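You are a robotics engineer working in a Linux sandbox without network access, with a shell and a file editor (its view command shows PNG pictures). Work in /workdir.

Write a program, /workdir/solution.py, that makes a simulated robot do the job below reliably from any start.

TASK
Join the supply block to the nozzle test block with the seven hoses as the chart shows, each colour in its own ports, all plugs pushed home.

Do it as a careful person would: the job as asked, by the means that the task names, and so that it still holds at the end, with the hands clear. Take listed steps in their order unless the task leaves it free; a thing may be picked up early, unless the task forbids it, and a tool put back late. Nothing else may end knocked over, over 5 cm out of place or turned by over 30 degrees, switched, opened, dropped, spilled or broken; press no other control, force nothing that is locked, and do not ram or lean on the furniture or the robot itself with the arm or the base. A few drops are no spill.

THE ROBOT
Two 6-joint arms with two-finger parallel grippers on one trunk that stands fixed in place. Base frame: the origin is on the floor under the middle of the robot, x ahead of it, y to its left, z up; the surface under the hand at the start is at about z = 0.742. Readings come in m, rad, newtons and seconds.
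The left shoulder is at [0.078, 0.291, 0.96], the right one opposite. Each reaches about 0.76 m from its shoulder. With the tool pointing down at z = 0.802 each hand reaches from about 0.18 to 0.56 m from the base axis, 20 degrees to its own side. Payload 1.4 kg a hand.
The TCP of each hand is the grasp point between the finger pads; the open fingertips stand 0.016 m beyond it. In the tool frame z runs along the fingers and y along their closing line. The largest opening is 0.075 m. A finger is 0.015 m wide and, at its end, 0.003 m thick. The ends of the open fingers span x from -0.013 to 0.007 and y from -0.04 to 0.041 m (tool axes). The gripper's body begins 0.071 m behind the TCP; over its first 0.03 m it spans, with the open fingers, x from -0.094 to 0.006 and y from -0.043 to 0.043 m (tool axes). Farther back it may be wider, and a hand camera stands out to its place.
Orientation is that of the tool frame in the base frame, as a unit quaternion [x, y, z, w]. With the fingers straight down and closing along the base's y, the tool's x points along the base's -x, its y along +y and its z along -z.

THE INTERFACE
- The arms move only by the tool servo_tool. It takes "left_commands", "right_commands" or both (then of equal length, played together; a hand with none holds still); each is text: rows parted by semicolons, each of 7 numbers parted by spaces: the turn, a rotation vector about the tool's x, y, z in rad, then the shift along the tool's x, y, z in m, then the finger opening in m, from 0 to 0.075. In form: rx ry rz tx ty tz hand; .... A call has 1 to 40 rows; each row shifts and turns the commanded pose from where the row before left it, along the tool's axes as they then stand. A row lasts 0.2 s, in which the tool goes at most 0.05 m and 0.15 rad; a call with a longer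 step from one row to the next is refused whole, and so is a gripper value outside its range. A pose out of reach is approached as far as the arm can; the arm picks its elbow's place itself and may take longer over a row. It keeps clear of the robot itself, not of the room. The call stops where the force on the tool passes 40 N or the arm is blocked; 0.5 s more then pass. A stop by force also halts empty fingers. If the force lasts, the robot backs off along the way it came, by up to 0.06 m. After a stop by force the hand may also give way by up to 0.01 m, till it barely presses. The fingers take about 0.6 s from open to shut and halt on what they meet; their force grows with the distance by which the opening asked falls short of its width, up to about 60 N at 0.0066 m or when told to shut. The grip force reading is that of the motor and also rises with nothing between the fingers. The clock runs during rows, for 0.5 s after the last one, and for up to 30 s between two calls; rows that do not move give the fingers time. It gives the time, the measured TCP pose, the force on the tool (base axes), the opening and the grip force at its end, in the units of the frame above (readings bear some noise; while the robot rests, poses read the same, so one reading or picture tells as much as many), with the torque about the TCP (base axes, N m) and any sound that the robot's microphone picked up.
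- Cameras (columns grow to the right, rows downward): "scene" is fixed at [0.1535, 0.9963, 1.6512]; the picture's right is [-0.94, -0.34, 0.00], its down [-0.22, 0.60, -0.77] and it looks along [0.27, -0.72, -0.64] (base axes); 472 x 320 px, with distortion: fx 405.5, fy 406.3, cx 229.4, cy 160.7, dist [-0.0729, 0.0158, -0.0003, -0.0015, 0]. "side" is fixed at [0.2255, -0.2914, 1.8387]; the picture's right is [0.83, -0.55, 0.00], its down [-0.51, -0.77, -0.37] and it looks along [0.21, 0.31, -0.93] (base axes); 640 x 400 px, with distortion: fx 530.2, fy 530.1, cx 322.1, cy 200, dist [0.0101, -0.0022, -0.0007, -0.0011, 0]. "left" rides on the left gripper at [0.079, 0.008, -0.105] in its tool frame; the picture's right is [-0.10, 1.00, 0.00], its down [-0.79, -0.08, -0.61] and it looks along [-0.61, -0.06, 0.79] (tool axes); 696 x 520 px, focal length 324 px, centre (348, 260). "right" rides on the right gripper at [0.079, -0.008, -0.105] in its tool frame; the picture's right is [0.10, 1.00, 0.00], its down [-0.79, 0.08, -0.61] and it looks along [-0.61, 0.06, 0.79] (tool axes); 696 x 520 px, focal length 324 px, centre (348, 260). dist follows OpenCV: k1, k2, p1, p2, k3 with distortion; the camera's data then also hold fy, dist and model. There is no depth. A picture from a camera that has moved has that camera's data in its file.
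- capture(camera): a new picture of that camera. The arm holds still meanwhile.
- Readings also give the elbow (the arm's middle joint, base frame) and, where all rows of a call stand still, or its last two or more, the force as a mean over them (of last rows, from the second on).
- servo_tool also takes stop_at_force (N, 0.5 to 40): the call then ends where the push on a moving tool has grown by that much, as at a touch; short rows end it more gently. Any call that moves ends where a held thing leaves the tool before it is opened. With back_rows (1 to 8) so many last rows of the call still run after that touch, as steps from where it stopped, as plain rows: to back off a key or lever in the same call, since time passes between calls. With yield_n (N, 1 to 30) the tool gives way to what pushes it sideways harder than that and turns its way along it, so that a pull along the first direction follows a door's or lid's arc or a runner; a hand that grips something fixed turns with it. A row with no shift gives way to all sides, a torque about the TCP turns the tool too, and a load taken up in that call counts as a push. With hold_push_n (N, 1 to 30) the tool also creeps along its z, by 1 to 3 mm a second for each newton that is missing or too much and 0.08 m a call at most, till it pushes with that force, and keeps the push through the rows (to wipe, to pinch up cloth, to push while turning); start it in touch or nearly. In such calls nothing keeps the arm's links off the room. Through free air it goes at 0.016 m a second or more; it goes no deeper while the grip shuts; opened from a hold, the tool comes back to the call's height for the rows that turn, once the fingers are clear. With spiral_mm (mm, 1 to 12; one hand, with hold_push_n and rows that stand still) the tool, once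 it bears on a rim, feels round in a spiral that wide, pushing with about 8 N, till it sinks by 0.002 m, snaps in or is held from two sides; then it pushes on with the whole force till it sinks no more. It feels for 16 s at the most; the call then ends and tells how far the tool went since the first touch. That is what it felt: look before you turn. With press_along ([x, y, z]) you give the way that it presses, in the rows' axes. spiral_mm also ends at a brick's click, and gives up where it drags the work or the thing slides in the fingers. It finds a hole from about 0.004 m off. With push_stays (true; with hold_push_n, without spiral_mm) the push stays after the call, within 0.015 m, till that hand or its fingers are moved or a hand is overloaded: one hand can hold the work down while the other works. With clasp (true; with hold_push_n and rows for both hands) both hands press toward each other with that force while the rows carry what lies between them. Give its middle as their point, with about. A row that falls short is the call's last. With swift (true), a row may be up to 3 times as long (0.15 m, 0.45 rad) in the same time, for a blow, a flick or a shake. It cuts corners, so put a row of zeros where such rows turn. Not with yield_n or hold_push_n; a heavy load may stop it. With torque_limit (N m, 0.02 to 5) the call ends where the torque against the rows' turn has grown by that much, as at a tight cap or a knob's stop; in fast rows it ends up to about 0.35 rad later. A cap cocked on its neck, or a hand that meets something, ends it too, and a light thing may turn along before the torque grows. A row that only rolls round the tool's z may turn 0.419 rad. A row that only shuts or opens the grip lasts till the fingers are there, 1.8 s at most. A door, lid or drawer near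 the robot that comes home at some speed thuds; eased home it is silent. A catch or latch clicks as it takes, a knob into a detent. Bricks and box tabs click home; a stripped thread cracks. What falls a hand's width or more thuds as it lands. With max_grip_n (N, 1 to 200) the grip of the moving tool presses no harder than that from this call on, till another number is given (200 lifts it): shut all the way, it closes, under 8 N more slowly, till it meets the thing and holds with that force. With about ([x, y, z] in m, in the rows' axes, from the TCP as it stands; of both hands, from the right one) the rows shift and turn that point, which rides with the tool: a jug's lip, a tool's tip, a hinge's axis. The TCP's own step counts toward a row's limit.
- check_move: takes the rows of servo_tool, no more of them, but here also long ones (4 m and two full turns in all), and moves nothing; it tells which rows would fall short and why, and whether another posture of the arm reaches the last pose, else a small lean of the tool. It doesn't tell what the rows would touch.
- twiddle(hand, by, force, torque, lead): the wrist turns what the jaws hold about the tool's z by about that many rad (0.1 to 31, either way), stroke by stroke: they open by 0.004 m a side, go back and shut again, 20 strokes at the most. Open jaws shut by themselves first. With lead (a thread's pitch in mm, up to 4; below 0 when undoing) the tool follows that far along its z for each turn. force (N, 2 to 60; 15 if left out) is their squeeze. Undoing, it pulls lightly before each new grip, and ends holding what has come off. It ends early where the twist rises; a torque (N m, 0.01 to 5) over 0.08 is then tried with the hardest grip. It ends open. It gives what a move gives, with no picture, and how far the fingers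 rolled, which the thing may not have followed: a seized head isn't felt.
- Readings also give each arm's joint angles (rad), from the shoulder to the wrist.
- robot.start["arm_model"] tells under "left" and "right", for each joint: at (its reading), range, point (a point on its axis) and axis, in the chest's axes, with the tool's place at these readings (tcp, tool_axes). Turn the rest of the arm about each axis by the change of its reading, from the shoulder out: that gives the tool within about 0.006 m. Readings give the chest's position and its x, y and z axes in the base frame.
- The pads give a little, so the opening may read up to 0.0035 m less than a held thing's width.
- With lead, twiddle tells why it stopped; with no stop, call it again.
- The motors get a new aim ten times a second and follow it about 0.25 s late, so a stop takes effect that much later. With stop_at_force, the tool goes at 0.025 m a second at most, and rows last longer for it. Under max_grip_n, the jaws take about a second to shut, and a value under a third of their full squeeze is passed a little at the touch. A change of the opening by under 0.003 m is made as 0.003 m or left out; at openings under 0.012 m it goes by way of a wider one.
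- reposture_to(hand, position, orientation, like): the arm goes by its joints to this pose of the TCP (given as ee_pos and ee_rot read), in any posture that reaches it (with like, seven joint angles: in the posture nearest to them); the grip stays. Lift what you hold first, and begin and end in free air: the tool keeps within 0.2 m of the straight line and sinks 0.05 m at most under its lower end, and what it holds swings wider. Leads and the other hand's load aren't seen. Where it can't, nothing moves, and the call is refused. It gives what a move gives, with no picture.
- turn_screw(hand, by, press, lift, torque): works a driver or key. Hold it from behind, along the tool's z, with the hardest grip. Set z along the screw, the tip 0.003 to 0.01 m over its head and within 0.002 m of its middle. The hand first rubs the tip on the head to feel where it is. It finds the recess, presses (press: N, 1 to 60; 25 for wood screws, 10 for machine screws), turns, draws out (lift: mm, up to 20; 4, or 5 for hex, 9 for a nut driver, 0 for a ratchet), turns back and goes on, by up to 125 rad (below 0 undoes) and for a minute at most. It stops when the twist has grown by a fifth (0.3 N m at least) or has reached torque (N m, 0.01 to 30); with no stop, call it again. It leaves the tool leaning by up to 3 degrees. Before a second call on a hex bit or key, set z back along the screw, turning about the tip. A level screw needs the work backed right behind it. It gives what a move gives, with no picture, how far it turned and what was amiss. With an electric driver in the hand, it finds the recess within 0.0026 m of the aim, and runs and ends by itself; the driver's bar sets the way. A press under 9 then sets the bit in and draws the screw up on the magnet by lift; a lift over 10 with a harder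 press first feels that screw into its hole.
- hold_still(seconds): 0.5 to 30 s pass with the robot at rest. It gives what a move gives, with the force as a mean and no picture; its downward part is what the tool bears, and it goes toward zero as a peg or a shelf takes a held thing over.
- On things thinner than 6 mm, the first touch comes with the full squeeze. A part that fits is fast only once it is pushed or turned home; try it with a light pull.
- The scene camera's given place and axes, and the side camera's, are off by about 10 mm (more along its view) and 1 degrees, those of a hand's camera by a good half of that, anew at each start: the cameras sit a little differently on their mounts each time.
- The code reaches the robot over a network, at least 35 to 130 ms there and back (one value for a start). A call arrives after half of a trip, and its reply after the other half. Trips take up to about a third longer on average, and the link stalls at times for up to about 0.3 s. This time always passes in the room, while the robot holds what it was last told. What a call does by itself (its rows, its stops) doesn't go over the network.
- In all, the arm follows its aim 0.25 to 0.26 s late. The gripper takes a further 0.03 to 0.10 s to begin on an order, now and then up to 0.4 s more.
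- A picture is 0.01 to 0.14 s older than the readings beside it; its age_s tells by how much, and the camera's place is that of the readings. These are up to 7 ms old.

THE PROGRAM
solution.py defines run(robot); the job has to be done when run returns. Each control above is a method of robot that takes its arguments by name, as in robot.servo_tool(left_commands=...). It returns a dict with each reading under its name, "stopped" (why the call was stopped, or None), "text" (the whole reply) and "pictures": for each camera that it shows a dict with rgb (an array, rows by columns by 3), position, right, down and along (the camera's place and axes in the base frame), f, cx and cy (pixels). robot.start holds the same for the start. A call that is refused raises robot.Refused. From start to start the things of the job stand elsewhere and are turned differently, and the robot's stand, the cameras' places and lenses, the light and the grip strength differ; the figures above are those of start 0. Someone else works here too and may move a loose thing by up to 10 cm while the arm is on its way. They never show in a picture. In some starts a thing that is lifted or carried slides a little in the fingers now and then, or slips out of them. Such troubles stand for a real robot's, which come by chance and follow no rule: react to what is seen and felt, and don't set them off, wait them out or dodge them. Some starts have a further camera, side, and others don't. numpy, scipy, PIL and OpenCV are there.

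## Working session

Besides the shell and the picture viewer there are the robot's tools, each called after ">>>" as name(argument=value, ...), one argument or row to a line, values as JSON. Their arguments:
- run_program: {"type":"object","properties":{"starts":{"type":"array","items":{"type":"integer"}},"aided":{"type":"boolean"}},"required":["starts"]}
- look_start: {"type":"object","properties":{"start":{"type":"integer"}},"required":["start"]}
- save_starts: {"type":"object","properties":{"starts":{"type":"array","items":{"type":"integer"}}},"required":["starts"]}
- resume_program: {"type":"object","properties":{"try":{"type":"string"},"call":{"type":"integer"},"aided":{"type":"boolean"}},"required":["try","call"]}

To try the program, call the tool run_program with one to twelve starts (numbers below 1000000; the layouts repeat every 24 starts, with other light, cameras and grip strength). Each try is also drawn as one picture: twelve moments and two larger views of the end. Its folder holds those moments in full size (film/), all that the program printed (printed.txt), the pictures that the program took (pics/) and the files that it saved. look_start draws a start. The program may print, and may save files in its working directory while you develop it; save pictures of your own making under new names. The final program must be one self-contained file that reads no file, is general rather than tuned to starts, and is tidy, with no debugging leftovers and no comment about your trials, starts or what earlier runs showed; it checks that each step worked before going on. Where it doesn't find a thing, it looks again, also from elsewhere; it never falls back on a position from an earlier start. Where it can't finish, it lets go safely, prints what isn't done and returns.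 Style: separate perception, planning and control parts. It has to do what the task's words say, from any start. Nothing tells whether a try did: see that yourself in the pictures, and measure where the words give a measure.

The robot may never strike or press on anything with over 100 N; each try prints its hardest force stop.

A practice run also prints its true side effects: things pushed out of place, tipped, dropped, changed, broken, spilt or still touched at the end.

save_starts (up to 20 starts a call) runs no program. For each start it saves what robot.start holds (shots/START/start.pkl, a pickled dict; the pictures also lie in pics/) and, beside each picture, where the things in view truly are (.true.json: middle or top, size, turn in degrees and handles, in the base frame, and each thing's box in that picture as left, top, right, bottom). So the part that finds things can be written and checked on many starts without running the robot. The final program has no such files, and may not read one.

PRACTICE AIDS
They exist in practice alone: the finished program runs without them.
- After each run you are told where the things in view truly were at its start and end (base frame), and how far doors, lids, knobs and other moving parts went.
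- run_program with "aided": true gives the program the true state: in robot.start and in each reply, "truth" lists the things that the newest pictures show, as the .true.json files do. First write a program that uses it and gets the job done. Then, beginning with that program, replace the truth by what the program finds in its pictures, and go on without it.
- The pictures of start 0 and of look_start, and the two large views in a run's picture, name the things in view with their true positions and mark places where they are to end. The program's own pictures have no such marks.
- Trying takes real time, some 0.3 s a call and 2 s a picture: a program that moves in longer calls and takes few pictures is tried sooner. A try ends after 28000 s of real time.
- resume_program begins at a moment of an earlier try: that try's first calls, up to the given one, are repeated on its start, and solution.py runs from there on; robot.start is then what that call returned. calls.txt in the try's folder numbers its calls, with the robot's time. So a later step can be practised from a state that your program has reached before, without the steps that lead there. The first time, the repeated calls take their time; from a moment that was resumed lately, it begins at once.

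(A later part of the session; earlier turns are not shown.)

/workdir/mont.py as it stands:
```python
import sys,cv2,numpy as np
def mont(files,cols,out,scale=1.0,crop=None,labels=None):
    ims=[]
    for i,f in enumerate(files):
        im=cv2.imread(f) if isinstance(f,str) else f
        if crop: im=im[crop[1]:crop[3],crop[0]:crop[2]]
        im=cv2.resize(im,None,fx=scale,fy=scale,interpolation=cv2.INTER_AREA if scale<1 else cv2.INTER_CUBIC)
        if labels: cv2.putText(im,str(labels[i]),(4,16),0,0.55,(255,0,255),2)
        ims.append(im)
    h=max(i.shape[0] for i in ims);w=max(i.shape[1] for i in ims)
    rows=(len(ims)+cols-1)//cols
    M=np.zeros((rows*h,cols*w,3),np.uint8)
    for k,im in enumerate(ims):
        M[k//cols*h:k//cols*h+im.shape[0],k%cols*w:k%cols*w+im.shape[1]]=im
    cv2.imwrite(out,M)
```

```bash
cd /workdir; ls -R runs | head -40; cut -c1-700 runs/003_start0/printed.txt | head -90; head -5 runs/003_start0/calls.txt
```

```text
runs:
003_start0

runs/003_start0:
calls.txt
film
film.png
pics
printed.txt
solution.py

runs/003_start0/film:
00_0s.png
01_0s.png
02_6s.png
03_6s.png
04_6s.png
05_11s.png
06_11s.png
07_17s.png
08_17s.png
09_17s.png
10_21s.png
11_21s.png

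runs/003_start0/pics:
000_left.json
000_left.png
000_right.json
000_right.png
000_scene.json
000_scene.png
000_side.json
000_side.png
002_left.json
002_left.png
028_left.json
028_left.png
029_right.json
029_right.png
[{'name': 'white hose', 'centre': [0.526, 0.238, 0.745], 'corners': [[0.4, 0.252, 0.748], [0.655, 0.236, 0.747], [0.655, 0.236, 0.747], [0.4, 0.252, 0.748]], 'top_z': 0.748}, {'name': 'white hose plug', 'centre': [0.38, 0.252, 0.747], 'size': [0.014, 0.014, 0.042], 'yaw': 88.0, 'tilt': 89, 'foot_top_z': [0.738, 0.756]}, {'name': 'white hose plug', 'centre': [0.676, 0.235, 0.747], 'size': [0.014, 0.014, 0.042], 'yaw': 87.0, 'tilt': 90, 'foot_top_z': [0.738, 0.756]}, {'name': 'yellow hose', 'centre': [0.452, 0.251, 0.744], 'corners': [[0.324, 0.249, 0.747], [0.324, 0.249, 0.747], [0.58, 0.253, 0.747], [0.58, 0.253, 0.747]], 'top_z': 0.747}, {'name': 'yellow hose plug', 'centre': [0.304, 0.249,
0.6752786636352539 dict_keys(['stopped', 'text', 't', 'left_ee_pos', 'left_ee_rot', 'left_wrist_force', 'left_wrist_torque', 'left_grip_width', 'left_grasp_force', 'left_joint angles', 'left_elbow', 'right_ee_pos', 'right_ee_rot', 'right_wrist_force', 'right_wrist_torque', 'right_grip_width', 'right_grasp_force', 'right_joint angles', 'right_elbow', "left joints allow a turn about the tool's z of", 'chest position', 'chest axes', 'truth', 'pictures']) dict_keys([])
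t: 1.0
left_ee_pos: [0.2978, 0.1501, 0.9471]
left_ee_rot: [0.0, 1.0, -0.004, 0.004]
left_wrist_force: [1.0, -0.5, 0.4]
left_wrist_torque: [0.0, 0.04, -0.04]
left_grip_width: 0.075
left_grasp_force: 0.0
left_joint angles: [0.487, 0.178, 0.0, 1.761, 1.194, 1.566, 0.487]
left_elbow: [0.1188, 0.269, 1.2199]
right_ee_pos: [0.2689, -0.4513, 0.983]
right_ee_rot: [0.001, 1.0, -0.01, -0.002]
right_wrist_force: [0.0, 0.3, -0.6]
right_wrist_torque: [-0.01, 0.02, 0.02]
right_grip_width: 0.075
right_grasp_force: 0.0
right_joint angles: [-0.529, 0.079, 0.0, 1.733, 1.323, 1.59, -0.527]
right_elbow: [0.0951, -0.3211, 1.2229]
left joints allow a turn about the tool's z of: [2.618, -1.571]
chest position: [-0.0, 0.0001, 0.96]
chest axes: [[1.0, 0.0, 0.0], [0.0, 1.0, 0.0], [0.0, 0.0, 1.0]]
1.0977444648742676 dict_keys(['stopped', 'text', 'taken', 'truth', 'pictures']) dict_keys(['left'])
taken
{'position': array([0.2166, 0.1591, 1.0502]), 'right': array([ 0.0967,  0.9953, -0.0082]), 'down': array([ 0.7837, -0.0711,  0.617 ]), 'along': array([ 0.6135, -0.0661, -0.7869]), 'f': 324.1, 'cx': 348.0, 'cy': 260.0, 'age_s': 0.033}
[{'name': 'white hose', 'centre': [0.526, 0.238, 0.745], 'corners': [[0.4, 0.252, 0.748], [0.655, 0.236, 0.747], [0.655, 0.236, 0.747], [0.4, 0.252, 0.748]], 'top_z': 0.748}, {'name': 'white hose plug', 'centre': [0.38, 0.252, 0.747], 'size': [0.014, 0.014, 0.042], 'yaw': 88.0, 'tilt': 89, 'foot_top_z': [0.738, 0.756]}, {'name': 'white hose plug', 'centre': [0.676, 0.235, 0.747], 'size': [0.014, 0.014, 0.042], 'yaw': 87.0, 'tilt': 90, 'foot_top_z': [0.738, 0.756]}, {'name': 'yellow hose', 'centre': [0.452, 0.251, 0.744], 'corners': [[0.324, 0.249, 0.747], [0.324, 0.249, 0.747], [0.58, 0.253, 0.747], [0.58, 0.253, 0.747]], 'top_z': 0.747}, {'name': 'yellow hose plug', 'centre':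 [0.304, 0.249,
0.23185968399047852 {'stopped': None, 'text': 'left hand would fall short: row 1, 2 (row 1: joint 4 at its end (1 is at the shoulder); short by 0.008 m and 0.349 rad; no clear posture reaches the last pose from here; it does with the tool turned by [0.0, -0.262, 0.0] rad about the base axes)', 'left hand would fall short': 'row 1, 2 (row 1: joint 4 at its end (1 is at the shoulder); short by 0.008 m and 0.349 rad; no clear posture reaches the last pose from here; it does with the tool turned by [0.0, -0.262, 0.0] rad about the base axes)', 'truth': [{'name': 'white hose', 'centre': [0.526, 0.238, 0.745], 'corners': [[0.4, 0.252, 0.748], [0.655, 0.236, 0.747], [0.655, 0.236, 0.747], [0.4, 0.2
0.1823580265045166 {'stopped': None, 'text': 'every row is in reach', 'every row is in reach': '', 'truth': [{'name': 'white hose', 'centre': [0.526, 0.238, 0.745], 'corners': [[0.4, 0.252, 0.748], [0.655, 0.236, 0.747], [0.655, 0.236, 0.747], [0.4, 0.252, 0.748]], 'top_z': 0.748}, {'name': 'white hose plug', 'centre': [0.38, 0.252, 0.747], 'size': [0.014, 0.014, 0.042], 'yaw': 88.0, 'tilt': 89, 'foot_top_z': [0.738, 0.756]}, {'name': 'white hose plug', 'centre': [0.676, 0.235, 0.747], 'size': [0.014, 0.014, 0.042], 'yaw': 87.0, 'tilt': 90, 'foot_top_z': [0.738, 0.756]}, {'name': 'yellow hose', 'centre': [0.452, 0.251, 0.744], 'corners': [[0.324, 0.249, 0.747], [0.324, 0.249, 0.747], [0.58, 
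1.0743858814239502 dict_keys(['stopped', 'text', 't', 'left_ee_pos', 'left_ee_rot', 'left_wrist_force', 'left_mean force', 'left_wrist_torque', 'left_grip_width', 'left_grasp_force', 'left_joint angles', 'left_elbow', 'right_ee_pos', 'right_ee_rot', 'right_wrist_force', 'right_mean force', 'right_wrist_torque', 'right_grip_width', 'right_grasp_force', 'right_joint angles', 'right_elbow', 'chest position', 'chest axes', 'truth', 'pictures']) dict_keys([])
t: 2.9
left_ee_pos: [0.2981, 0.1507, 0.9469]
left_ee_rot: [-0.001, 1.0, -0.003, 0.003]
left_wrist_force: [0.2, -0.4, -0.1]
left_mean force: [0.06, 0.11, 0.74]
left_wrist_torque: [0.04, 0.03, 0.01]
left_grip_width: 0.075
left_grasp_force: 0.0
left_joint angles: [0.485, 0.178, 0.0, 1.761, 1.194, 1.566, 0.485]
left_elbow: [0.1188, 0.269, 1.2199]
right_ee_pos: [0.2689, -0.4513, 0.983]
right_ee_rot: [0.001, 1.0, -0.01, -0.002]
right_wrist_force: [-0.8, -0.7, -0.2]
right_mean force: [0.21, -0.06, -0.26]
right_wrist_torque: [0.01, 0.02, -0.03]
right_grip_width: 0.075
right_grasp_force: 0.0
right_joint angles: [-0.529, 0.079, 0.0, 1.733, 1.323, 1.59, -0.527]
right_elbow: [0.095, -0.32, 1.2231]
chest position: [-0.0, 0.0001, 0.96]
chest axes: [[1.0, 0.0, 0.0], [0.0, 1.0, 0.0], [0.0, 0.0, 1.0]]
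1.6083662509918213 dict_keys(['stopped', 'text', 't', 'left_ee_pos', 'left_ee_rot', 'left_wrist_force', 'left_wrist_torque', 'left_grip_width', 'left_grasp_force', 'left_joint angles', 'left_elbow', 'right_ee_pos', 'right_ee_rot', 'right_wrist_force', 'right_wrist_torque', 'right_grip_width', 'right_grasp_force', 'right_joint angles', 'right_elbow', "left joints allow a turn about the tool's z of", "right joints allow a turn about the tool's z of", 'chest position', 'chest axes', 'truth', 'pictures']) dict_keys([])
t: 5.7
left_ee_pos: [0.3967, 0.1498, 0.9463]
left_ee_rot: [0.0, 1.0, -0.003, 0.004]
left_wrist_force: [-7.2, 2.4, -3.1]
left_wrist_torque: [-0.04, -0.06, -0.01]
left_grip_width: 0.0203
left_grasp_force: 0.1
left_joint angles: [0.375, 0.536, 0.0, 1.276, 1.319, 1.569, 0.374]
left_elbow: [0.204, 0.2431, 1.1869]
right_ee_pos: [0.3704, -0.1498, 0.9787]
right_ee_rot: [0.0, 1.0, -0.002, -0.002]
right_wrist_force: [-2.2, -1.6, -0.9]
right_wrist_torque: [0.05, 0.0, 0.01]
right_grip_width: 0.0
right_grasp_force: 46.1
right_joint angles: [0.401, 0.45, 0.0, 1.276, 1.419, 1.573, 0.401]
right_elbow: [0.1839, -0.247, 1.1979]
left joints allow a turn about the tool's z of: [2.443, -1.745]
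right joints allow a turn about the tool's z of: [1.571, -2.618]
chest position: [-0.0, 0.0001, 0.96]
chest axes: [[1.0, 0.0, 0.0], [0.0, 1.0, 0.0], [0.0, 0.0, 1.0]]
1.1364407539367676 6.5 [0.3978, 0.1506, 0.9465] [-1.7, 0.3, -1.0]
0.6595058441162109 7.3 [0.3978, 0.1506, 0.9465] [-2.1, 0.7, -0.4]
0.6836175918579102 8.1 [0.3978, 0.1506, 0.9465] [-1.6, 1.3, 0.4]
0.647148847579956 8.9 [0.3978, 0.1506, 0.9465] [-0.1, 0.2, -0.2]
0.6549351215362549 9.7 [0.3978, 0.1506, 0.9465] [-1.5, -0.8, -0.1]
0.6152515411376953 10.5 [0.3978, 0.1506, 0.9465] [-1.5, 0.2, -1.3]
0.5044608116149902 11.3 [0.3978, 0.1506, 0.9464] [-1.3, 0.8, 0.4]
0.9799900054931641 12.1 [0.3971, 0.1504, 0.9458] [1.1, -0.5, 1.0]
0.5550041198730469 13.0 [0.3962, 0.1515, 0.9451] [5.6, -2.5, 2.3]
0.552947998046875 13.8 [0.394, 0.1511, 0.9435] [2.9, -1.3, 1.0]
0.7161200046539307 14.6 [0.393, 0.1516, 0.9433] [2.7, -0.8, 0.8]
0.7254810333251953 15.4 [0.3923, 0.1517, 0.9435] [1.7, -0.4, 0.4]
0.5282437801361084 16.2 [0.3907, 0.1518, 0.9436] [4.3, -1.7, 0.2]
0.48603200912475586 17.0 [0.3899, 0.152, 0.9438] [3.6, -1.4, -0.6]
0.9928429126739502 17.8 [0.3888, 0.152, 0.9441] [3.1, -0.6, 1.1]
0.5009341239929199 18.6 [0.388, 0.1525, 0.9432] [2.5, 0.0, 0.6]
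0.5178694725036621 19.4 [0.3866, 0.1518, 0.9435] [-0.8, 0.8, -1.3]
0.5258183479309082 20.2 [0.3865, 0.152, 0.9438] [3.1, -0.3, 0.3]
1 1.0 s servo_tool
2 1.1 s capture
3 1.2 s check_move
4 1.3 s check_move
5 2.9 s hold_still
```

View /workdir/runs/003_start0/film.png

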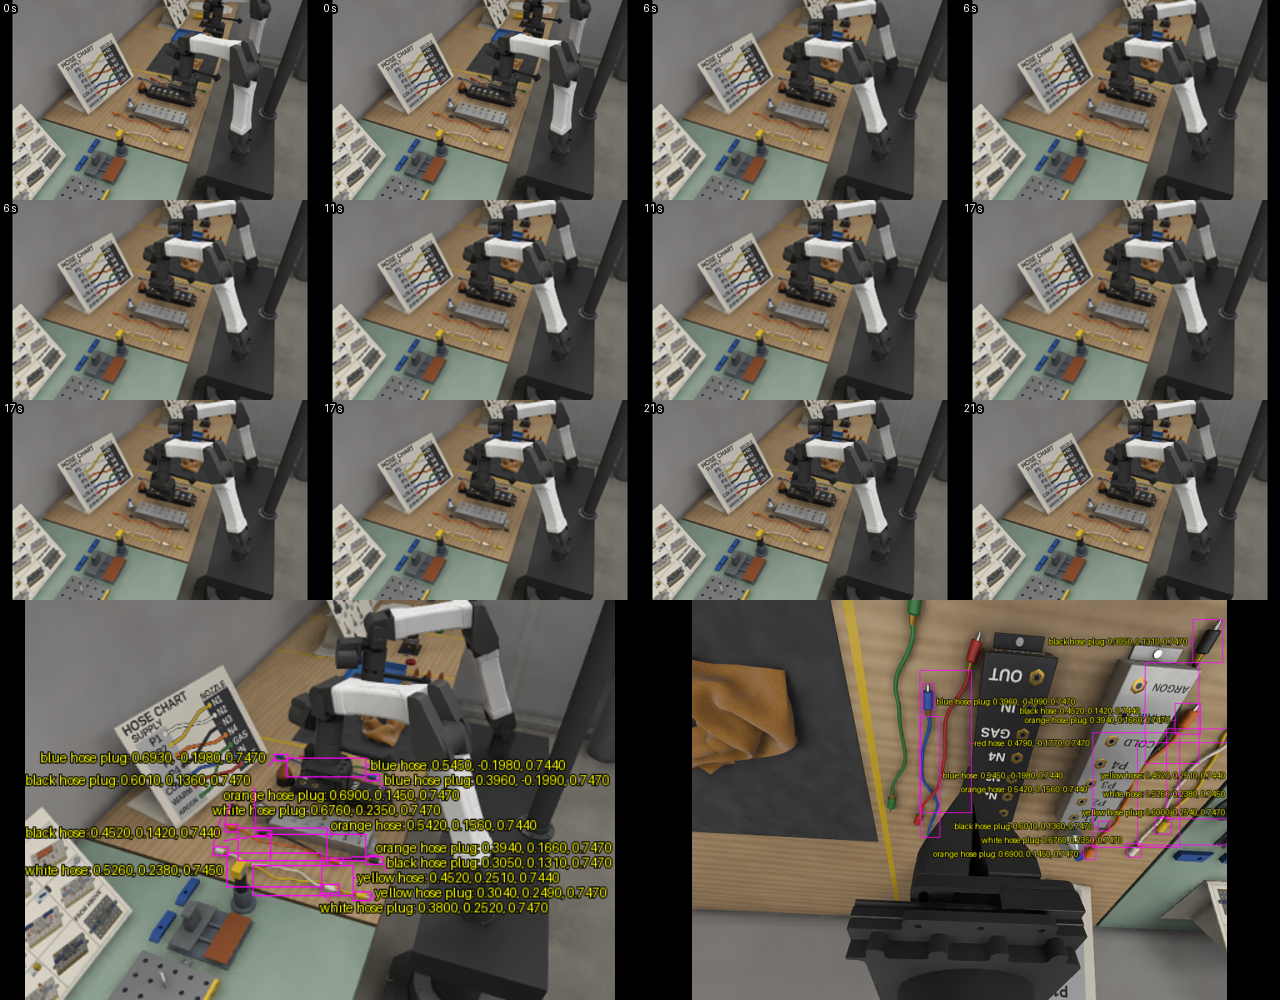

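```bash
cd /workdir; mkdir -p dev; cat > dev/base0.py <<'E'
import json, time, pickle
import numpy as np, cv2
from scipy.spatial.transform import Rotation as Rot
np.set_printoptions(precision=4, suppress=True, linewidth=160)
SIGN={'left':1.0,'right':-1.0}
def unit(v): v=np.asarray(v,float); return v/np.linalg.norm(v)
def rx(a): c,s=np.cos(a),np.sin(a); return np.array([[1,0,0],[0,c,-s],[0,s,c]])
def ry(a): c,s=np.cos(a),np.sin(a); return np.array([[c,0,s],[0,1,0],[-s,0,c]])
def rz(a): c,s=np.cos(a),np.sin(a); return np.array([[c,-s,0],[s,c,0],[0,0,1]])
def pose(R,p): T=np.eye(4); T[:3,:3]=R; T[:3,3]=p; return T
def inv(T): return pose(T[:3,:3].T,-T[:3,:3].T@T[:3,3])
def att(head,tilt,roll=0): return rz(np.radians(head))@rx(np.radians(roll))@ry(np.pi-np.radians(tilt))
def fk(hand,q):
    s=SIGN[hand]
    R=rz(-s*q[0]); p=np.array([0.06,0.3*s,0.96])+R@[0.02,0,0]
    R=R@ry(q[1]); p=p+R@[0,0,0.264]
    R=R@ry(q[2]); p=p+R@[-0.06,0,0.245]
    R=R@ry(q[3]); p=p+R@[0,0,0.0739]
    R=R@rx(-s*(q[4]-np.pi/2))@rz(-s*q[5])
    return pose(R,p+R@[0.044,0,0.1664])
LO=np.array([-2.583,-1.535,0.035,-1.535,0.035,-2.059]);HI=np.array([3.019,2.059,3.054,1.535,3.106,2.059])
def ik(hand,T):
    s=SIGN[hand];R=T[:3,:3]
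    w=T[:3,3]-R@[0.044,0,0.1664]-[0.06,0.3*s,0.96]
    yaw=np.arctan2(w[1],w[0]); M=rz(-yaw)@R
    b=-np.arcsin(np.clip(M[1,2],-1,1)); a=np.arctan2(M[0,2],M[2,2])%(2*np.pi); c=np.arctan2(M[1,0],M[1,1])
    r=np.hypot(w[0],w[1])-0.02-0.0739*np.sin(a); z=w[2]-0.0739*np.cos(a)
    l1,l2=0.264,np.hypot(.245,.06); k=(r*r+z*z-l1*l1-l2*l2)/(2*l1*l2)
    if abs(k)>1: return None
    e=np.arccos(k); q2=np.arctan2(r,z)-np.arctan2(l2*np.sin(e),l1+l2*np.cos(e)); q3=e+np.arctan2(.06,.245)
    return np.array([-s*yaw,q2,q3,a-q2-q3,np.pi/2-s*b,-s*c])
def margin(hand,T):
    q=ik(hand,T)
    return -9 if q is None else min((q-LO).min(),(HI-q).min(),q[2]-0.45)
class Rig:
    def __init__(s,robot):
        s.robot=robot; s.r=robot.start; s.log=[]; s.truth=robot.start.get('truth')
        if 'left_ee_pos' not in s.r: s.r=robot.hold_still(seconds=0.5)
        s.grip={h:(s.r[h+'_grip_width'] if s.r[h+'_grasp_force']<5 else 0.0) for h in SIGN}
        s.cmd={h:s.tcp(h) for h in SIGN}
    def tcp(s,h): return pose(Rot.from_quat(s.r[h+'_ee_rot']).as_matrix(),s.r[h+'_ee_pos'])
    def q(s,h): return np.delete(s.r[h+'_joint angles'],2)
    def rows(s,h,path,A):
        out=[]
        for T in path:
            D=inv(A)@T; A=T
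            out.append(' '.join('%.6f'%v for v in [*Rot.from_matrix(D[:3,:3]).as_rotvec(),*D[:3,3],min(0.075,s.grip[h])]))
        return ';'.join(out)
    def line(s,A,B,n):
        rv=Rot.from_matrix(A[:3,:3].T@B[:3,:3]).as_rotvec()
        return [pose(A[:3,:3]@Rot.from_rotvec(rv*t).as_matrix(),A[:3,3]*(1-t)+B[:3,3]*t) for t in np.arange(1,n+1)/n]
    def move(s,goals,step=0.035,turn=0.12,joint=False,rest=0,grip=None,**kw):
        if grip: s.grip.update(grip)
        n=1
        while True:
            paths={}
            for h,B in goals.items():
                if joint:
                    qa,qb=ik(h,s.cmd[h]),ik(h,B); paths[h]=[fk(h,qa+(qb-qa)*t) for t in np.arange(1,n+1)/n]
                else: paths[h]=s.line(s.cmd[h],B,n)
            worst=0
            for h,P in paths.items():
                for A,B in zip([s.cmd[h]]+P,P):
                    D=inv(A)@B; worst=max(worst,np.linalg.norm(D[:3,3])/step,Rot.from_matrix(D[:3,:3]).magnitude()/turn)
            if worst<=1.0001: break
            n=max(n+1,int(n*worst))
        for h in paths: paths[h]+=[paths[h][-1]]*rest
        for i in range(0,n+rest,40):
            a={h+'_commands':s.rows(h,P[i:i+40],s.cmd[h]) for h,P in paths.items()}
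            s.r=s.robot.servo_tool(**a,**kw)
            for h,P in paths.items(): s.cmd[h]=P[i:i+40][-1]
            s.log.append(dict(kind='move',cmd=dict(s.cmd),r={k:v for k,v in s.r.items() if k not in('pictures',)},kw=kw))
            if s.r['stopped']:
                print('STOPPED',s.r['stopped'])
                for h in paths: s.cmd[h]=s.tcp(h)
                break
        return s.r
    def err(s,h):
        A,B=s.cmd[h],s.tcp(h)
        return (B[:3,3]-A[:3,3])*1000, np.degrees(Rot.from_matrix(B[:3,:3]@A[:3,:3].T).as_rotvec())
    def say(s,h,tag=''):
        e=s.err(h); print(tag,h,'t%.0f'%s.r['t'],'p',s.r[h+'_ee_pos'],'err',e[0].round(1),e[1].round(1),'F',s.r[h+'_wrist_force'],'w',s.r[h+'_grip_width'],s.r[h+'_grasp_force'],{k:v for k,v in s.r.items() if not k.startswith(('left','right','chest')) and k not in('t','text','truth','pictures','stopped')} or '')
    def shot(s,c,tag=''):
        r=s.robot.capture(camera=c); s.truth=r.get('truth')
        p=r['pictures'][c]
        s.log.append(dict(kind='shot',cam=c,tag=tag,pic=p,truth=s.truth,r={k:v for k,v in s.r.items() if k not in('pictures',)}))
        return p
    def save(s): pickle.dump(s.log,open('log.pkl','wb'))
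    def plugs(s,col): return [t for t in s.truth if t['name']==col+' hose plug']
def run(robot):
    g=Rig(robot)
    try: main(g)
    finally: g.save()
E
cat > dev/t0.py <<'E'
from base0 import *
for s in range(3):
    d=pickle.load(open(f'../shots/{s}/start.pkl','rb'))
    for h in SIGN:
        q=np.delete(d[h+'_joint angles'],2);T=fk(h,q)
        M=pose(Rot.from_quat(d[h+'_ee_rot']).as_matrix(),d[h+'_ee_pos'])
        p=d['pictures'][h];C=pose(np.c_[p['right'],p['down'],p['along']],p['position']);X=inv(M)@C
        print(h,T[:3,3]-M[:3,3],Rot.from_matrix(T[:3,:3]@M[:3,:3].T).as_rotvec(),abs(ik(h,T)-q).max(),X[:3,3],Rot.from_matrix(X[:3,:3]).as_rotvec(),p['f'])
for a in [('left',-90,45,0,(.42,0,.95)),('left',0,0,0,(.40,0.05,.9)),('right',90,60,0,(.44,-.12,.98)),('right',60,60,0,(.44,-.12,.98))]:
    print(a,ik(a[0],pose(att(*a[1:4]),a[4])))
E
cd dev; python3 t0.py
```

```text
left [ 0.0004  0.0003 -0.0003] [0.001  0.0006 0.002 ] 2.7755575615628914e-16 [ 0.0803  0.0078 -0.1037] [-0.4953 -0.5465  1.6006] 324.1
right [-0.0001 -0.0002 -0.0002] [ 0.0001 -0.     -0.0001] 6.661338147750939e-16 [ 0.0794 -0.0083 -0.1044] [-0.5338 -0.485   1.4147] 324.1
left [-0.0001  0.0002  0.0002] [-0.0001 -0.0007  0.    ] 8.881784197001252e-16 [ 0.08    0.0077 -0.104 ] [-0.4969 -0.5457  1.604 ] 324.1
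right [0.0003 0.0002 0.0002] [ 0.0011 -0.0021  0.    ] 6.661338147750939e-16 [ 0.079  -0.0082 -0.1047] [-0.5356 -0.4825  1.4171] 324.1
left [-0.0002 -0.     -0.0002] [-0.0006  0.0017 -0.    ] 2.220446049250313e-16 [ 0.0799  0.0078 -0.104 ] [-0.4956 -0.5468  1.6007] 324.1
right [ 0.     -0.0001  0.0001] [-0.0013 -0.0014 -0.    ] 6.661338147750939e-16 [ 0.0794 -0.008  -0.1047] [-0.5326 -0.4832  1.4154] 324.1
('left', -90, 45, 0, (0.42, 0, 0.95)) [ 0.5352  0.4502  1.4923  0.7275  0.917  -0.873 ]
('left', 0, 0, 0, (0.4, 0.05, 0.9)) [0.5771 0.7821 1.0565 1.3029 1.5708 0.5771]
('right', 90, 60, 0, (0.44, -0.12, 0.98)) [ 0.1512  0.3709  1.5722  0.9433  0.543  -1.275 ]
('right', 60, 60, 0, (0.44, -0.12, 0.98)) [ 0.2287  0.0384  2.0737  0.1603  0.8863 -0.4906]
```

```bash
cd /workdir; cat > dev/e1.py <<'E'

def main(g):
    rng=np.random.default_rng(0)
    P=lambda h,t,p,r=0: pose(att(h,t,r),p)
    home={'left':P(0,10,(.30,.33,.98)),'right':P(0,10,(.30,-.33,.98))}
    g.move(home,joint=True,rest=2); g.say('left');g.say('right')
    g.shot('side');g.shot('scene')
    for h in SIGN:
        s=SIGN[h]
        for hd,t,p in [(0,0,(.42,.2,.98)),(0,0,(.46,.02,.98)),(0,15,(.52,0.02,.92)),(-40,20,(.5,0,.9)),(-80,25,(.46,-.03,.92)),(-60,40,(.46,0,.86)),(0,40,(.54,0,.87)),(30,30,(.5,.05,.9)),(-30,0,(.4,.0,.87))]:
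            T=P(hd*s,t,(p[0],p[1]*s,p[2]))
            if margin(h,T)<0.02: print('skip',hd,t,p); continue
            g.move({h:T},joint=True,rest=2); g.say(h); g.shot(h,'survey')
        g.move({h:home[h]},joint=True)
    g.move({'left':P(0,0,(.42,.12,.93)),'right':P(90,65,(.46,-.06,.96))},joint=True,rest=2,grip={'left':0.014}); g.say('left');g.say('right')
    g.shot('right','grip');g.shot('left','grip')
    g.move({'right':P(90,65,(.44,.03,.90))},rest=2); g.shot('right','grip')
    g.move({'left':P(-90,0,(.44,.12,.93))},rest=2); g.shot('right','grip')
    g.move(home,joint=True,rest=2)
E
cat dev/base0.py dev/e1.py > solution.py
```

```text
(no output)
```

>>> run_program(
  starts=[15,10],
  aided=true,
)

```text
start 15: the program ran to its end; ended at 57 s after 41 calls; force stops 0; side effects: none; picture: runs/004_start15/film.png
truly, at the start (base frame, m): white hose middle [0.462, 0.285, 0.744]; white hose plug middle [0.314, 0.285, 0.747], turned 90.0 degrees; white hose plug middle [0.61, 0.285, 0.747], turned 90.0 degrees; yellow hose middle [0.45, 0.246, 0.744]; yellow hose plug middle [0.302, 0.243, 0.747], turned 91.0 degrees; yellow hose plug middle [0.598, 0.249, 0.747], turned 91.0 degrees; orange hose middle [0.455, 0.187, 0.744]; orange hose plug middle [0.307, 0.187, 0.747], turned 90.0 degrees; orange hose plug middle [0.603, 0.188, 0.747], turned 90.0 degrees; black hose middle [0.439, 0.152, 0.744]; black hose plug middle [0.29, 0.156, 0.747], turned 89.0 degrees; black hose plug middle [0.587, 0.149, 0.747], turned 89.0 degrees; blue hose middle [0.554, -0.184, 0.744]; blue hose plug middle [0.407, -0.16, 0.747], turned 81.0 degrees; blue hose plug middle [0.701, -0.204, 0.747], turned 84.0 degrees; red hose middle [0.487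, -0.225, 0.744]
truly, at the end (base frame, m): white hose middle [0.462, 0.285, 0.744]; white hose plug middle [0.314, 0.285, 0.747], turned 90.0 degrees; white hose plug middle [0.61, 0.285, 0.747], turned 90.0 degrees; yellow hose middle [0.45, 0.246, 0.744]; yellow hose plug middle [0.302, 0.243, 0.747], turned 91.0 degrees; yellow hose plug middle [0.598, 0.249, 0.747], turned 91.0 degrees; orange hose middle [0.455, 0.187, 0.744]; orange hose plug middle [0.307, 0.187, 0.747], turned 90.0 degrees; orange hose plug middle [0.603, 0.188, 0.747], turned 90.0 degrees; black hose middle [0.439, 0.152, 0.744]; black hose plug middle [0.29, 0.156, 0.747], turned 89.0 degrees; black hose plug middle [0.587, 0.149, 0.747], turned 89.0 degrees; blue hose middle [0.554, -0.184, 0.744]; blue hose plug middle [0.407, -0.16, 0.747], turned 81.0 degrees; blue hose plug middle [0.701, -0.204, 0.747], turned 84.0 degrees; red hose middle [0.487, -0.225, 0.744]
 left t2 p [0.2993, 0.3316, 0.9788] err [-0.7  1.6 -1.2] [ 0.1  0.5 -0.2] F [0.9, 0.7, 1.8] w 0.0751 0.0 
 right t2 p [0.2987, -0.331, 0.9801] err [-1.3 -1.   0.1] [-0.1  0.6 -0. ] F [0.7, -0.7, 1.2] w 0.0751 0.1 
 left t4 p [0.4208, 0.1997, 0.9797] err [ 0.8 -0.3 -0.3] [-0.6 -0.8 -0. ] F [-1.8, 1.1, -0.8] w 0.0751 0.0 
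skip 0 0 (0.46, 0.02, 0.98)
skip 0 15 (0.52, 0.02, 0.92)
 left t7 p [0.4989, 0.0015, 0.8973] err [-1.1  1.5 -2.7] [0.4 0.3 0.4] F [-5.3, 3.2, -2.3] w 0.0751 0.0 
 left t9 p [0.4604, -0.0276, 0.9165] err [ 0.4  2.4 -3.5] [0.7 0.4 0.3] F [1.3, -1.4, 0.2] w 0.0751 0.1 
 left t11 p [0.4588, -0.0, 0.8556] err [-1.2  0.  -4.4] [ 0.8  0.5 -0.3] F [1.9, -1.2, -0.5] w 0.0751 0.1 
 left t14 p [0.541, -0.0002, 0.8739] err [ 1.  -0.2  3.9] [-0.3 -0.5 -0.1] F [3.4, -3.8, 0.8] w 0.0751 0.0 
 left t16 p [0.4982, 0.0477, 0.8977] err [-1.8 -2.3 -2.3] [-0.1  0.3 -0.7] F [-0.3, -0.1, -0.6] w 0.0751 0.0 
 left t19 p [0.402, 0.0004, 0.8719] err [2.  0.4 1.9] [-0.2 -0.7  0.3] F [-2.9, 2.2, -0.3] w 0.0751 0.0 
 right t25 p [0.4208, -0.1997, 0.9815] err [0.8 0.3 1.5] [ 0.5 -0.7 -0.1] F [-1.7, -0.3, -1.0] w 0.0751 0.0 
skip 0 0 (0.46, 0.02, 0.98)
skip 0 15 (0.52, 0.02, 0.92)
 right t27 p [0.499, -0.0006, 0.9026] err [-1.  -0.6  2.6] [ 0.3 -0.3 -0.4] F [-8.4, -5.2, -1.8] w 0.0751 0.1 
 right t29 p [0.461, 0.0276, 0.9163] err [ 1.  -2.4 -3.7] [-0.4  0.4 -0.4] F [2.1, 0.7, 0.5] w 0.0751 0.1 
 right t31 p [0.4596, 0.0004, 0.857] err [-0.4  0.4 -3. ] [-0.6  0.   0.1] F [2.3, 1.3, -0.2] w 0.0751 0.0 
 right t34 p [0.5404, -0.0006, 0.8741] err [ 0.4 -0.6  4.1] [ 0.4 -0.2  0.4] F [-1.7, -1.3, 0.7] w 0.0751 0.1 
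 right t36 p [0.4995, -0.0489, 0.9014] err [-0.5  1.1  1.4] [0.2 0.1 0.2] F [-1.3, -0.8, -0.2] w 0.0751 0.0 
 right t39 p [0.4024, 0.0005, 0.8725] err [2.4 0.5 2.5] [ 0.2 -0.7 -0.3] F [1.5, 0.1, 1.7] w 0.0751 0.0 
 left t47 p [0.4207, 0.1191, 0.9322] err [ 0.7 -0.9  2.2] [-0.3 -0.3  0.2] F [-2.5, 0.9, -0.4] w 0.0141 0.2 
 right t47 p [0.4592, -0.0608, 0.9612] err [-0.8 -0.8  1.2] [-0.3  0.1 -0.3] F [-2.5, -0.5, 1.0] w 0.0751 0.0

start 10: the program ran to its end; ended at 57 s after 41 calls; force stops 0; side effects: none; picture: runs/004_start10/film.png
truly, at the start (base frame, m): white hose middle [0.403, 0.277, 0.744]; white hose plug middle [0.255, 0.273, 0.747], turned 92.0 degrees; white hose plug middle [0.551, 0.281, 0.747], turned 92.0 degrees; yellow hose middle [0.424, 0.237, 0.744]; yellow hose plug middle [0.275, 0.232, 0.747], turned 92.0 degrees; yellow hose plug middle [0.572, 0.241, 0.747], turned 92.0 degrees; orange hose middle [0.416, 0.19, 0.744]; orange hose plug middle [0.268, 0.196, 0.747], turned 88.0 degrees; orange hose plug middle [0.564, 0.184, 0.747], turned 88.0 degrees; black hose middle [0.429, 0.147, 0.744]; black hose plug middle [0.28, 0.14, 0.747], turned 92.0 degrees; black hose plug middle [0.577, 0.153, 0.747], turned 92.0 degrees; blue hose middle [0.385, -0.176, 0.744]; blue hose plug middle [0.237, -0.174, 0.747], turned 89.0 degrees; blue hose plug middle [0.533, -0.178, 0.747], turned 89.0 degrees; red hose middle [0.412, -0.209, 0.744]
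truly, at the end (base frame, m): white hose middle [0.403, 0.277, 0.744]; white hose plug middle [0.255, 0.273, 0.747], turned 92.0 degrees; white hose plug middle [0.551, 0.281, 0.747], turned 92.0 degrees; yellow hose middle [0.424, 0.237, 0.744]; yellow hose plug middle [0.275, 0.232, 0.747], turned 92.0 degrees; yellow hose plug middle [0.572, 0.241, 0.747], turned 92.0 degrees; orange hose middle [0.416, 0.19, 0.744]; orange hose plug middle [0.268, 0.196, 0.747], turned 88.0 degrees; orange hose plug middle [0.564, 0.184, 0.747], turned 88.0 degrees; black hose middle [0.429, 0.147, 0.744]; black hose plug middle [0.28, 0.14, 0.747], turned 92.0 degrees; black hose plug middle [0.577, 0.153, 0.747], turned 92.0 degrees; blue hose middle [0.385, -0.176, 0.744]; blue hose plug middle [0.237, -0.174, 0.747], turned 89.0 degrees; blue hose plug middle [0.533, -0.178, 0.747], turned 89.0 degrees; red hose middle [0.412, -0.209, 0.744]
 left t2 p [0.2993, 0.3314, 0.9797] err [-0.7  1.4 -0.3] [0.2 0.5 0.1] F [0.7, 0.0, 0.2] w 0.075 0.0 
 right t2 p [0.3003, -0.3303, 0.9795] err [ 0.3 -0.3 -0.5] [-0.2  0.4 -0.1] F [-2.0, 0.9, -2.0] w 0.075 0.1 
 left t5 p [0.4201, 0.1997, 0.9805] err [ 0.1 -0.3  0.5] [-0.3 -0.5 -0.1] F [-1.7, 1.3, 0.1] w 0.075 0.0 
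skip 0 0 (0.46, 0.02, 0.98)
skip 0 15 (0.52, 0.02, 0.92)
 left t7 p [0.5002, 0.0002, 0.9016] err [0.2 0.2 1.6] [-0.  -0.1  0.1] F [0.1, 0.5, 1.0] w 0.075 0.0 
 left t9 p [0.4621, -0.029, 0.9156] err [ 2.1  1.  -4.4] [0.3 0.3 0.4] F [3.3, -1.3, 0.4] w 0.075 0.0 
 left t11 p [0.4602, -0.0008, 0.8568] err [ 0.2 -0.8 -3.2] [ 0.4  0.  -0.3] F [1.8, -1.2, 0.1] w 0.075 0.0 
 left t14 p [0.5414, 0.0017, 0.8725] err [1.4 1.7 2.5] [-0.4 -0.2 -0.3] F [-1.6, 1.0, -0.7] w 0.075 0.0 
 left t16 p [0.4988, 0.049, 0.8957] err [-1.2 -1.  -4.3] [ 0.1  0.4 -0.4] F [-0.9, 0.1, -0.8] w 0.075 0.1 
 left t19 p [0.4027, 0.0003, 0.8719] err [2.7 0.3 1.9] [-0.1 -0.7  0.5] F [-0.2, -0.5, 0.1] w 0.075 0.0 
 right t25 p [0.4206, -0.2002, 0.9818] err [ 0.6 -0.2  1.8] [ 0.2 -0.5  0. ] F [-1.3, -1.4, -0.3] w 0.075 0.0 
skip 0 0 (0.46, 0.02, 0.98)
skip 0 15 (0.52, 0.02, 0.92)
 right t27 p [0.4999, -0.0008, 0.9043] err [-0.1 -0.8  4.3] [-0.  -0.3 -0.3] F [-3.1, -2.1, -1.3] w 0.075 0.1 
 right t30 p [0.4613, 0.0283, 0.9174] err [ 1.3 -1.7 -2.6] [-0.3  0.3 -0.4] F [0.8, -0.1, -0.5] w 0.075 0.0 
 right t31 p [0.4598, 0.0016, 0.8574] err [-0.2  1.6 -2.6] [-0.3 -0.2  0.2] F [2.1, 1.0, 0.2] w 0.075 0.0 
 right t34 p [0.5404, -0.0005, 0.8738] err [ 0.4 -0.5  3.8] [ 0.1 -0.2  0. ] F [-4.9, -5.2, -1.0] w 0.075 0.1 
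 right t36 p [0.4987, -0.0486, 0.8975] err [-1.3  1.4 -2.5] [-0.1  0.3  0.6] F [-1.1, -0.1, -1.1] w 0.075 0.1 
 right t40 p [0.4018, -0.0015, 0.8713] err [ 1.8 -1.5  1.3] [ 0.1 -0.4 -0.5] F [0.4, -0.4, 0.1] w 0.075 0.1 
 left t47 p [0.422, 0.1205, 0.9308] err [2.  0.5 0.8] [-0.1 -0.5 -0.1] F [-1.8, 0.1, -0.2] w 0.0145 0.1 
 right t47 p [0.4597, -0.0619, 0.9608] err [-0.3 -1.9  0.8] [-0.1  0.2 -0.5] F [-1.2, -1.1, -0.7] w 0.075 0.0
```

```bash
cd /workdir; ls -l runs/*/ | head -40; df -h . | tail -1
```

```text
runs/003_start0/:
total 1144
-rw-r--r-- 1 agent agent     535 Jan  1  1970 calls.txt
drwxr-xr-x 2 agent agent    4096 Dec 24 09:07 film
-rw-r--r-- 1 agent agent 1135837 Jan  1  1970 film.png
drwxr-xr-x 2 agent agent    4096 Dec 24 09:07 pics
-rw-r--r-- 1 agent agent   16264 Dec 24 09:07 printed.txt
-rw-r--r-- 1 agent agent    1613 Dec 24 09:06 solution.py

runs/004_start10/:
total 21908
-rw-r--r-- 1 agent agent      783 Jan  1  1970 calls.txt
drwxr-xr-x 2 agent agent     4096 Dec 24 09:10 film
-rw-r--r-- 1 agent agent  1468429 Jan  1  1970 film.png
-rw-r--r-- 1 agent agent 20936788 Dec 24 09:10 log.pkl
drwxr-xr-x 2 agent agent     4096 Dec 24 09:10 pics
-rw-r--r-- 1 agent agent     2046 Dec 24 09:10 printed.txt
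-rw-r--r-- 1 agent agent     6055 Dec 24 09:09 solution.py

runs/004_start15/:
total 21892
-rw-r--r-- 1 agent agent      783 Jan  1  1970 calls.txt
drwxr-xr-x 2 agent agent     4096 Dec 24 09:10 film
-rw-r--r-- 1 agent agent  1450760 Jan  1  1970 film.png
-rw-r--r-- 1 agent agent 20936702 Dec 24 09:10 log.pkl
drwxr-xr-x 2 agent agent     4096 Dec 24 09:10 pics
-rw-r--r-- 1 agent agent     2056 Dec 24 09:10 printed.txt
-rw-r--r-- 1 agent agent     6055 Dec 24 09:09 solution.py
/dev/vda        252G  1.6G   80G   2% /
```

```bash
cd /workdir; cat > dev/vw.py <<'E'
import sys,pickle,cv2,numpy as np,glob
sys.path.insert(0,'/workdir')
from mont import mont
def shots(run):
    L=pickle.load(open(glob.glob(f'/workdir/runs/{run}*/log.pkl')[0],'rb'))
    return [e for e in L if e['kind']=='shot']
def bgr(e): return np.ascontiguousarray(e['pic']['rgb'][...,::-1])
E
cd dev; python3 -c "
from vw import *
S=shots('004_start15'); print([(i,s['cam'],s['tag']) for i,s in enumerate(S)])
k=[4,5,6,16,17,18]
mont([bgr(S[i]) for i in k],3,'../v/a.png',labels=k)
"
```

```text
[(0, 'side', ''), (1, 'scene', ''), (2, 'left', 'survey'), (3, 'left', 'survey'), (4, 'left', 'survey'), (5, 'left', 'survey'), (6, 'left', 'survey'), (7, 'left', 'survey'), (8, 'left', 'survey'), (9, 'right', 'survey'), (10, 'right', 'survey'), (11, 'right', 'survey'), (12, 'right', 'survey'), (13, 'right', 'survey'), (14, 'right', 'survey'), (15, 'right', 'survey'), (16, 'right', 'grip'), (17, 'left', 'grip'), (18, 'right', 'grip'), (19, 'right', 'grip')]
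```

View /workdir/v/a.png

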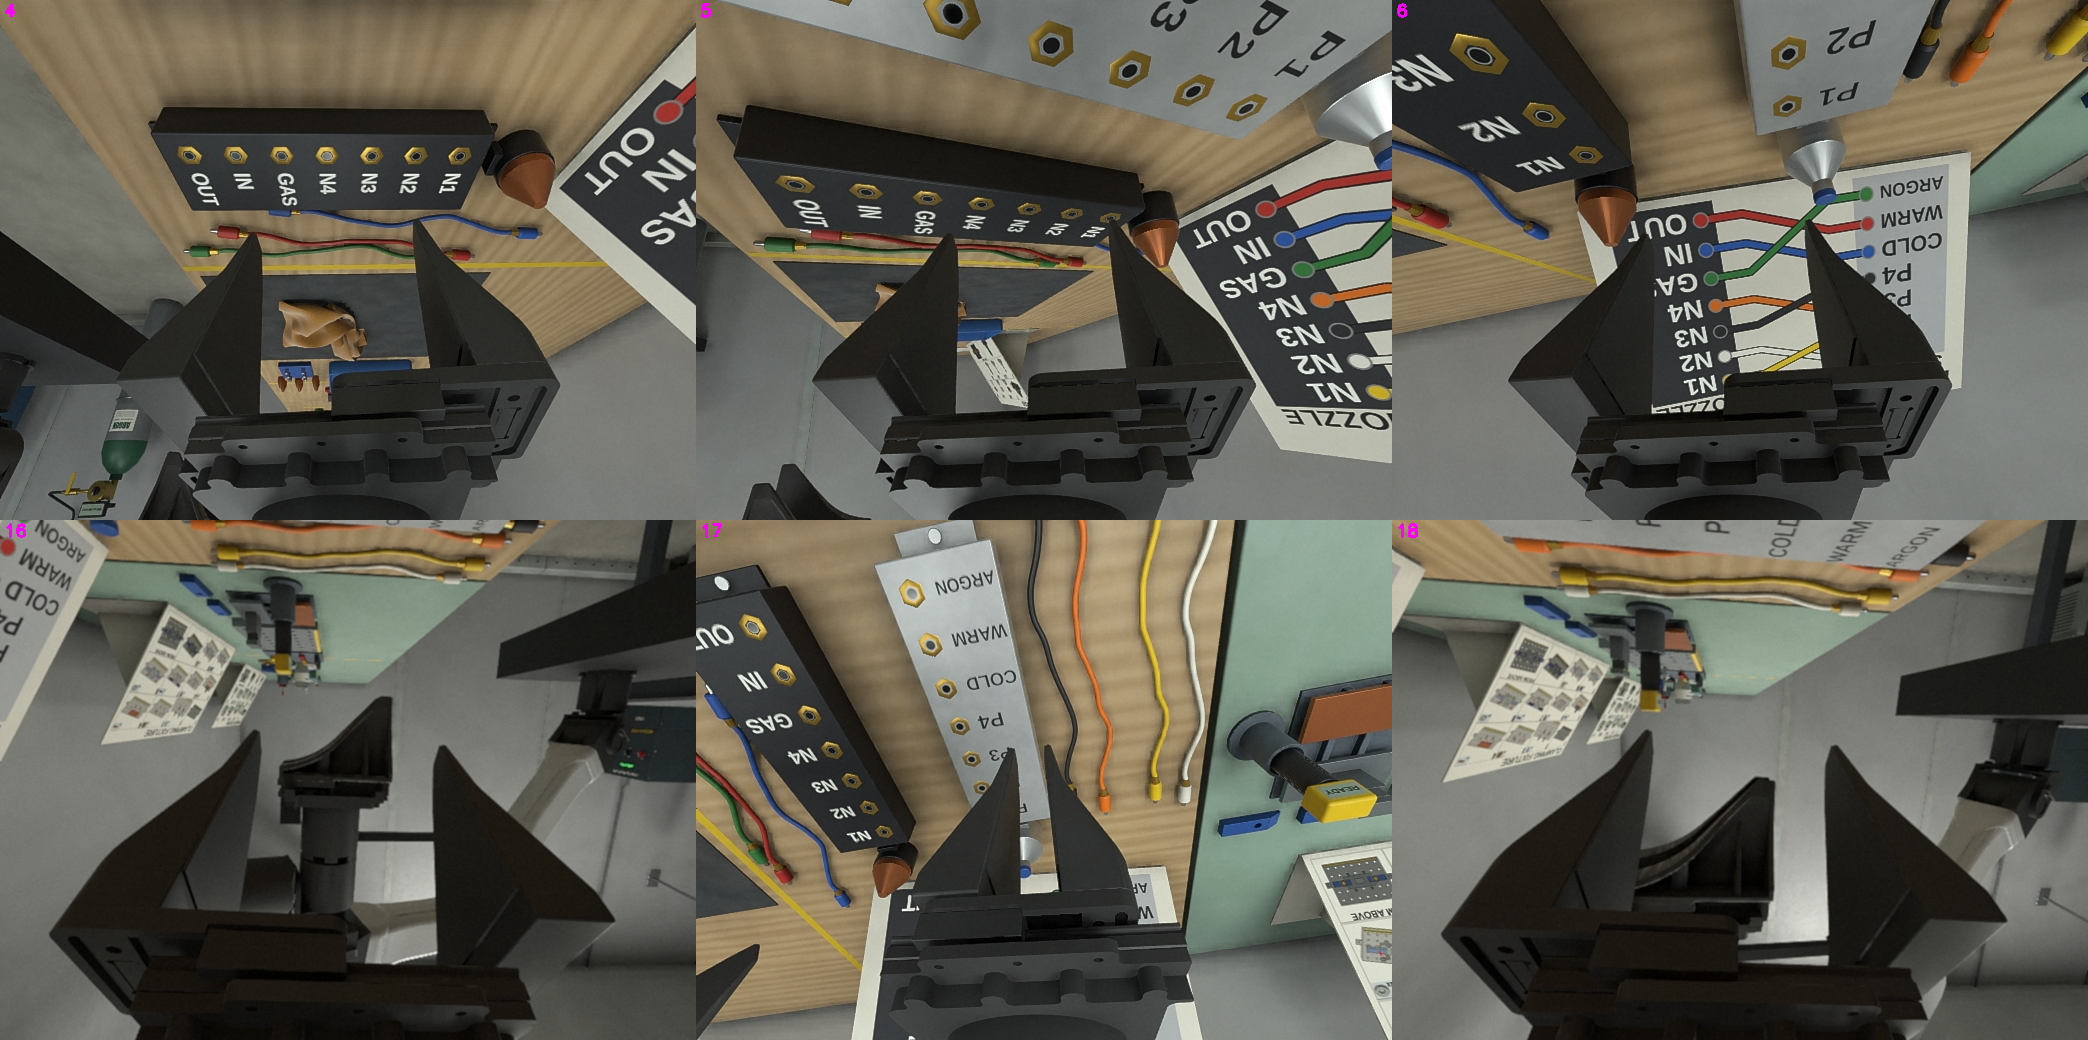

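```bash
cd /workdir/dev; python3 -c "import torch" ; python3 -c "import mujoco"; python3 -c "import matplotlib"; which gcc g++; cat > d1.py <<'E'
from vw import *
from base0 import *
def ports(rgb):
    f=cv2.GaussianBlur(rgb.astype(np.float32),(0,0),0.6)+6
    y=(f[...,0]+f[...,1]-2*f[...,2])/(f.sum(2))
    m=(y>0.30).astype(np.uint8)
    cs,hi=cv2.findContours(m,cv2.RETR_CCOMP,cv2.CHAIN_APPROX_NONE)
    out=[]
    for c,h in zip(cs,hi[0]):
        a=cv2.contourArea(c)
        if h[3]<0 and h[2]>=0 and 60<a<6000 and a>0.88*cv2.contourArea(cv2.convexHull(c)):
            x0,y0,w,hh=cv2.boundingRect(c)
            if x0<2 or y0<2 or x0+w>694: continue
            M=cv2.moments(cs[h[2]])
            if M['m00']<0.1*a: continue
            out.append((M['m10']/M['m00'],M['m01']/M['m00'],a,M['m00']))
    return np.array(out).reshape(-1,4)
def cam(p): return pose(np.c_[p['right'],p['down'],p['along']],p['position'])
def back(p,uv,z,C=None):
    C=cam(p) if C is None else C
    d=np.c_[(uv[:,0]-p['cx'])/p['f'],(uv[:,1]-p['cy'])/p['f'],np.ones(len(uv))]@C[:3,:3].T
    return C[:3,3]+d*((z-C[2,3])/d[:,2])[:,None]
if __name__=='__main__':
  for run in ['004_start15']:
    for i,e in enumerate(shots(run)):
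        if e['tag']=='survey':
            P=ports(e['pic']['rgb']); X=back(e['pic'],P,0.785)
            print(i,e['cam'],' '.join('%d,%d'%(x[0]*1000,x[1]*1000) for x in sorted(X,key=lambda x:(x[1]>0,x[0]))))
E
python3 d1.py
```

```text
2 left 390,-87 426,-86 462,-85 498,-84 534,-83 572,-82 380,37 415,39 449,40
3 left 400,-104 435,-103 471,-101 507,-100 543,-98 579,-97 494,25 527,26 561,28
4 left 348,-106 384,-104 419,-102 455,-100 490,-98 526,-96 561,-94
5 left 451,32 485,33 520,35 554,36
6 left 519,-101 559,-100 599,-100 536,26 571,28
7 left 567,-86 606,-84 510,33 545,36 581,39
8 left 357,-92 391,-90 459,-85 493,-83 528,-81 563,-79 347,24 379,26 411,28 444,31 476,33 509,36 542,38
9 right 359,-68 394,-67 430,-66 465,-66 502,-65
10 right 531,-54 568,-55 391,67 426,68 462,69
11 right 392,68 428,69 463,70 500,71 538,72
12 right 531,-59 571,-59
13 right 524,-49 562,-51 532,75
14 right 495,-49 532,-51 569,-52 538,73 577,73
15 right 381,-52 417,-52 453,-53 490,-53 348,68 384,69 420,70Traceback (most recent call last):
  File "<string>", line 1, in <module>
    import torch
ModuleNotFoundError: No module named 'torch'
Traceback (most recent call last):
  File "<string>", line 1, in <module>
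    import matplotlib
ModuleNotFoundError: No module named 'matplotlib'
which: no gcc in (/usr/local/sbin:/usr/local/bin:/usr/sbin:/usr/bin:/sbin:/bin)
which: no g++ in (/usr/local/sbin:/usr/local/bin:/usr/sbin:/usr/bin:/sbin:/bin)
```

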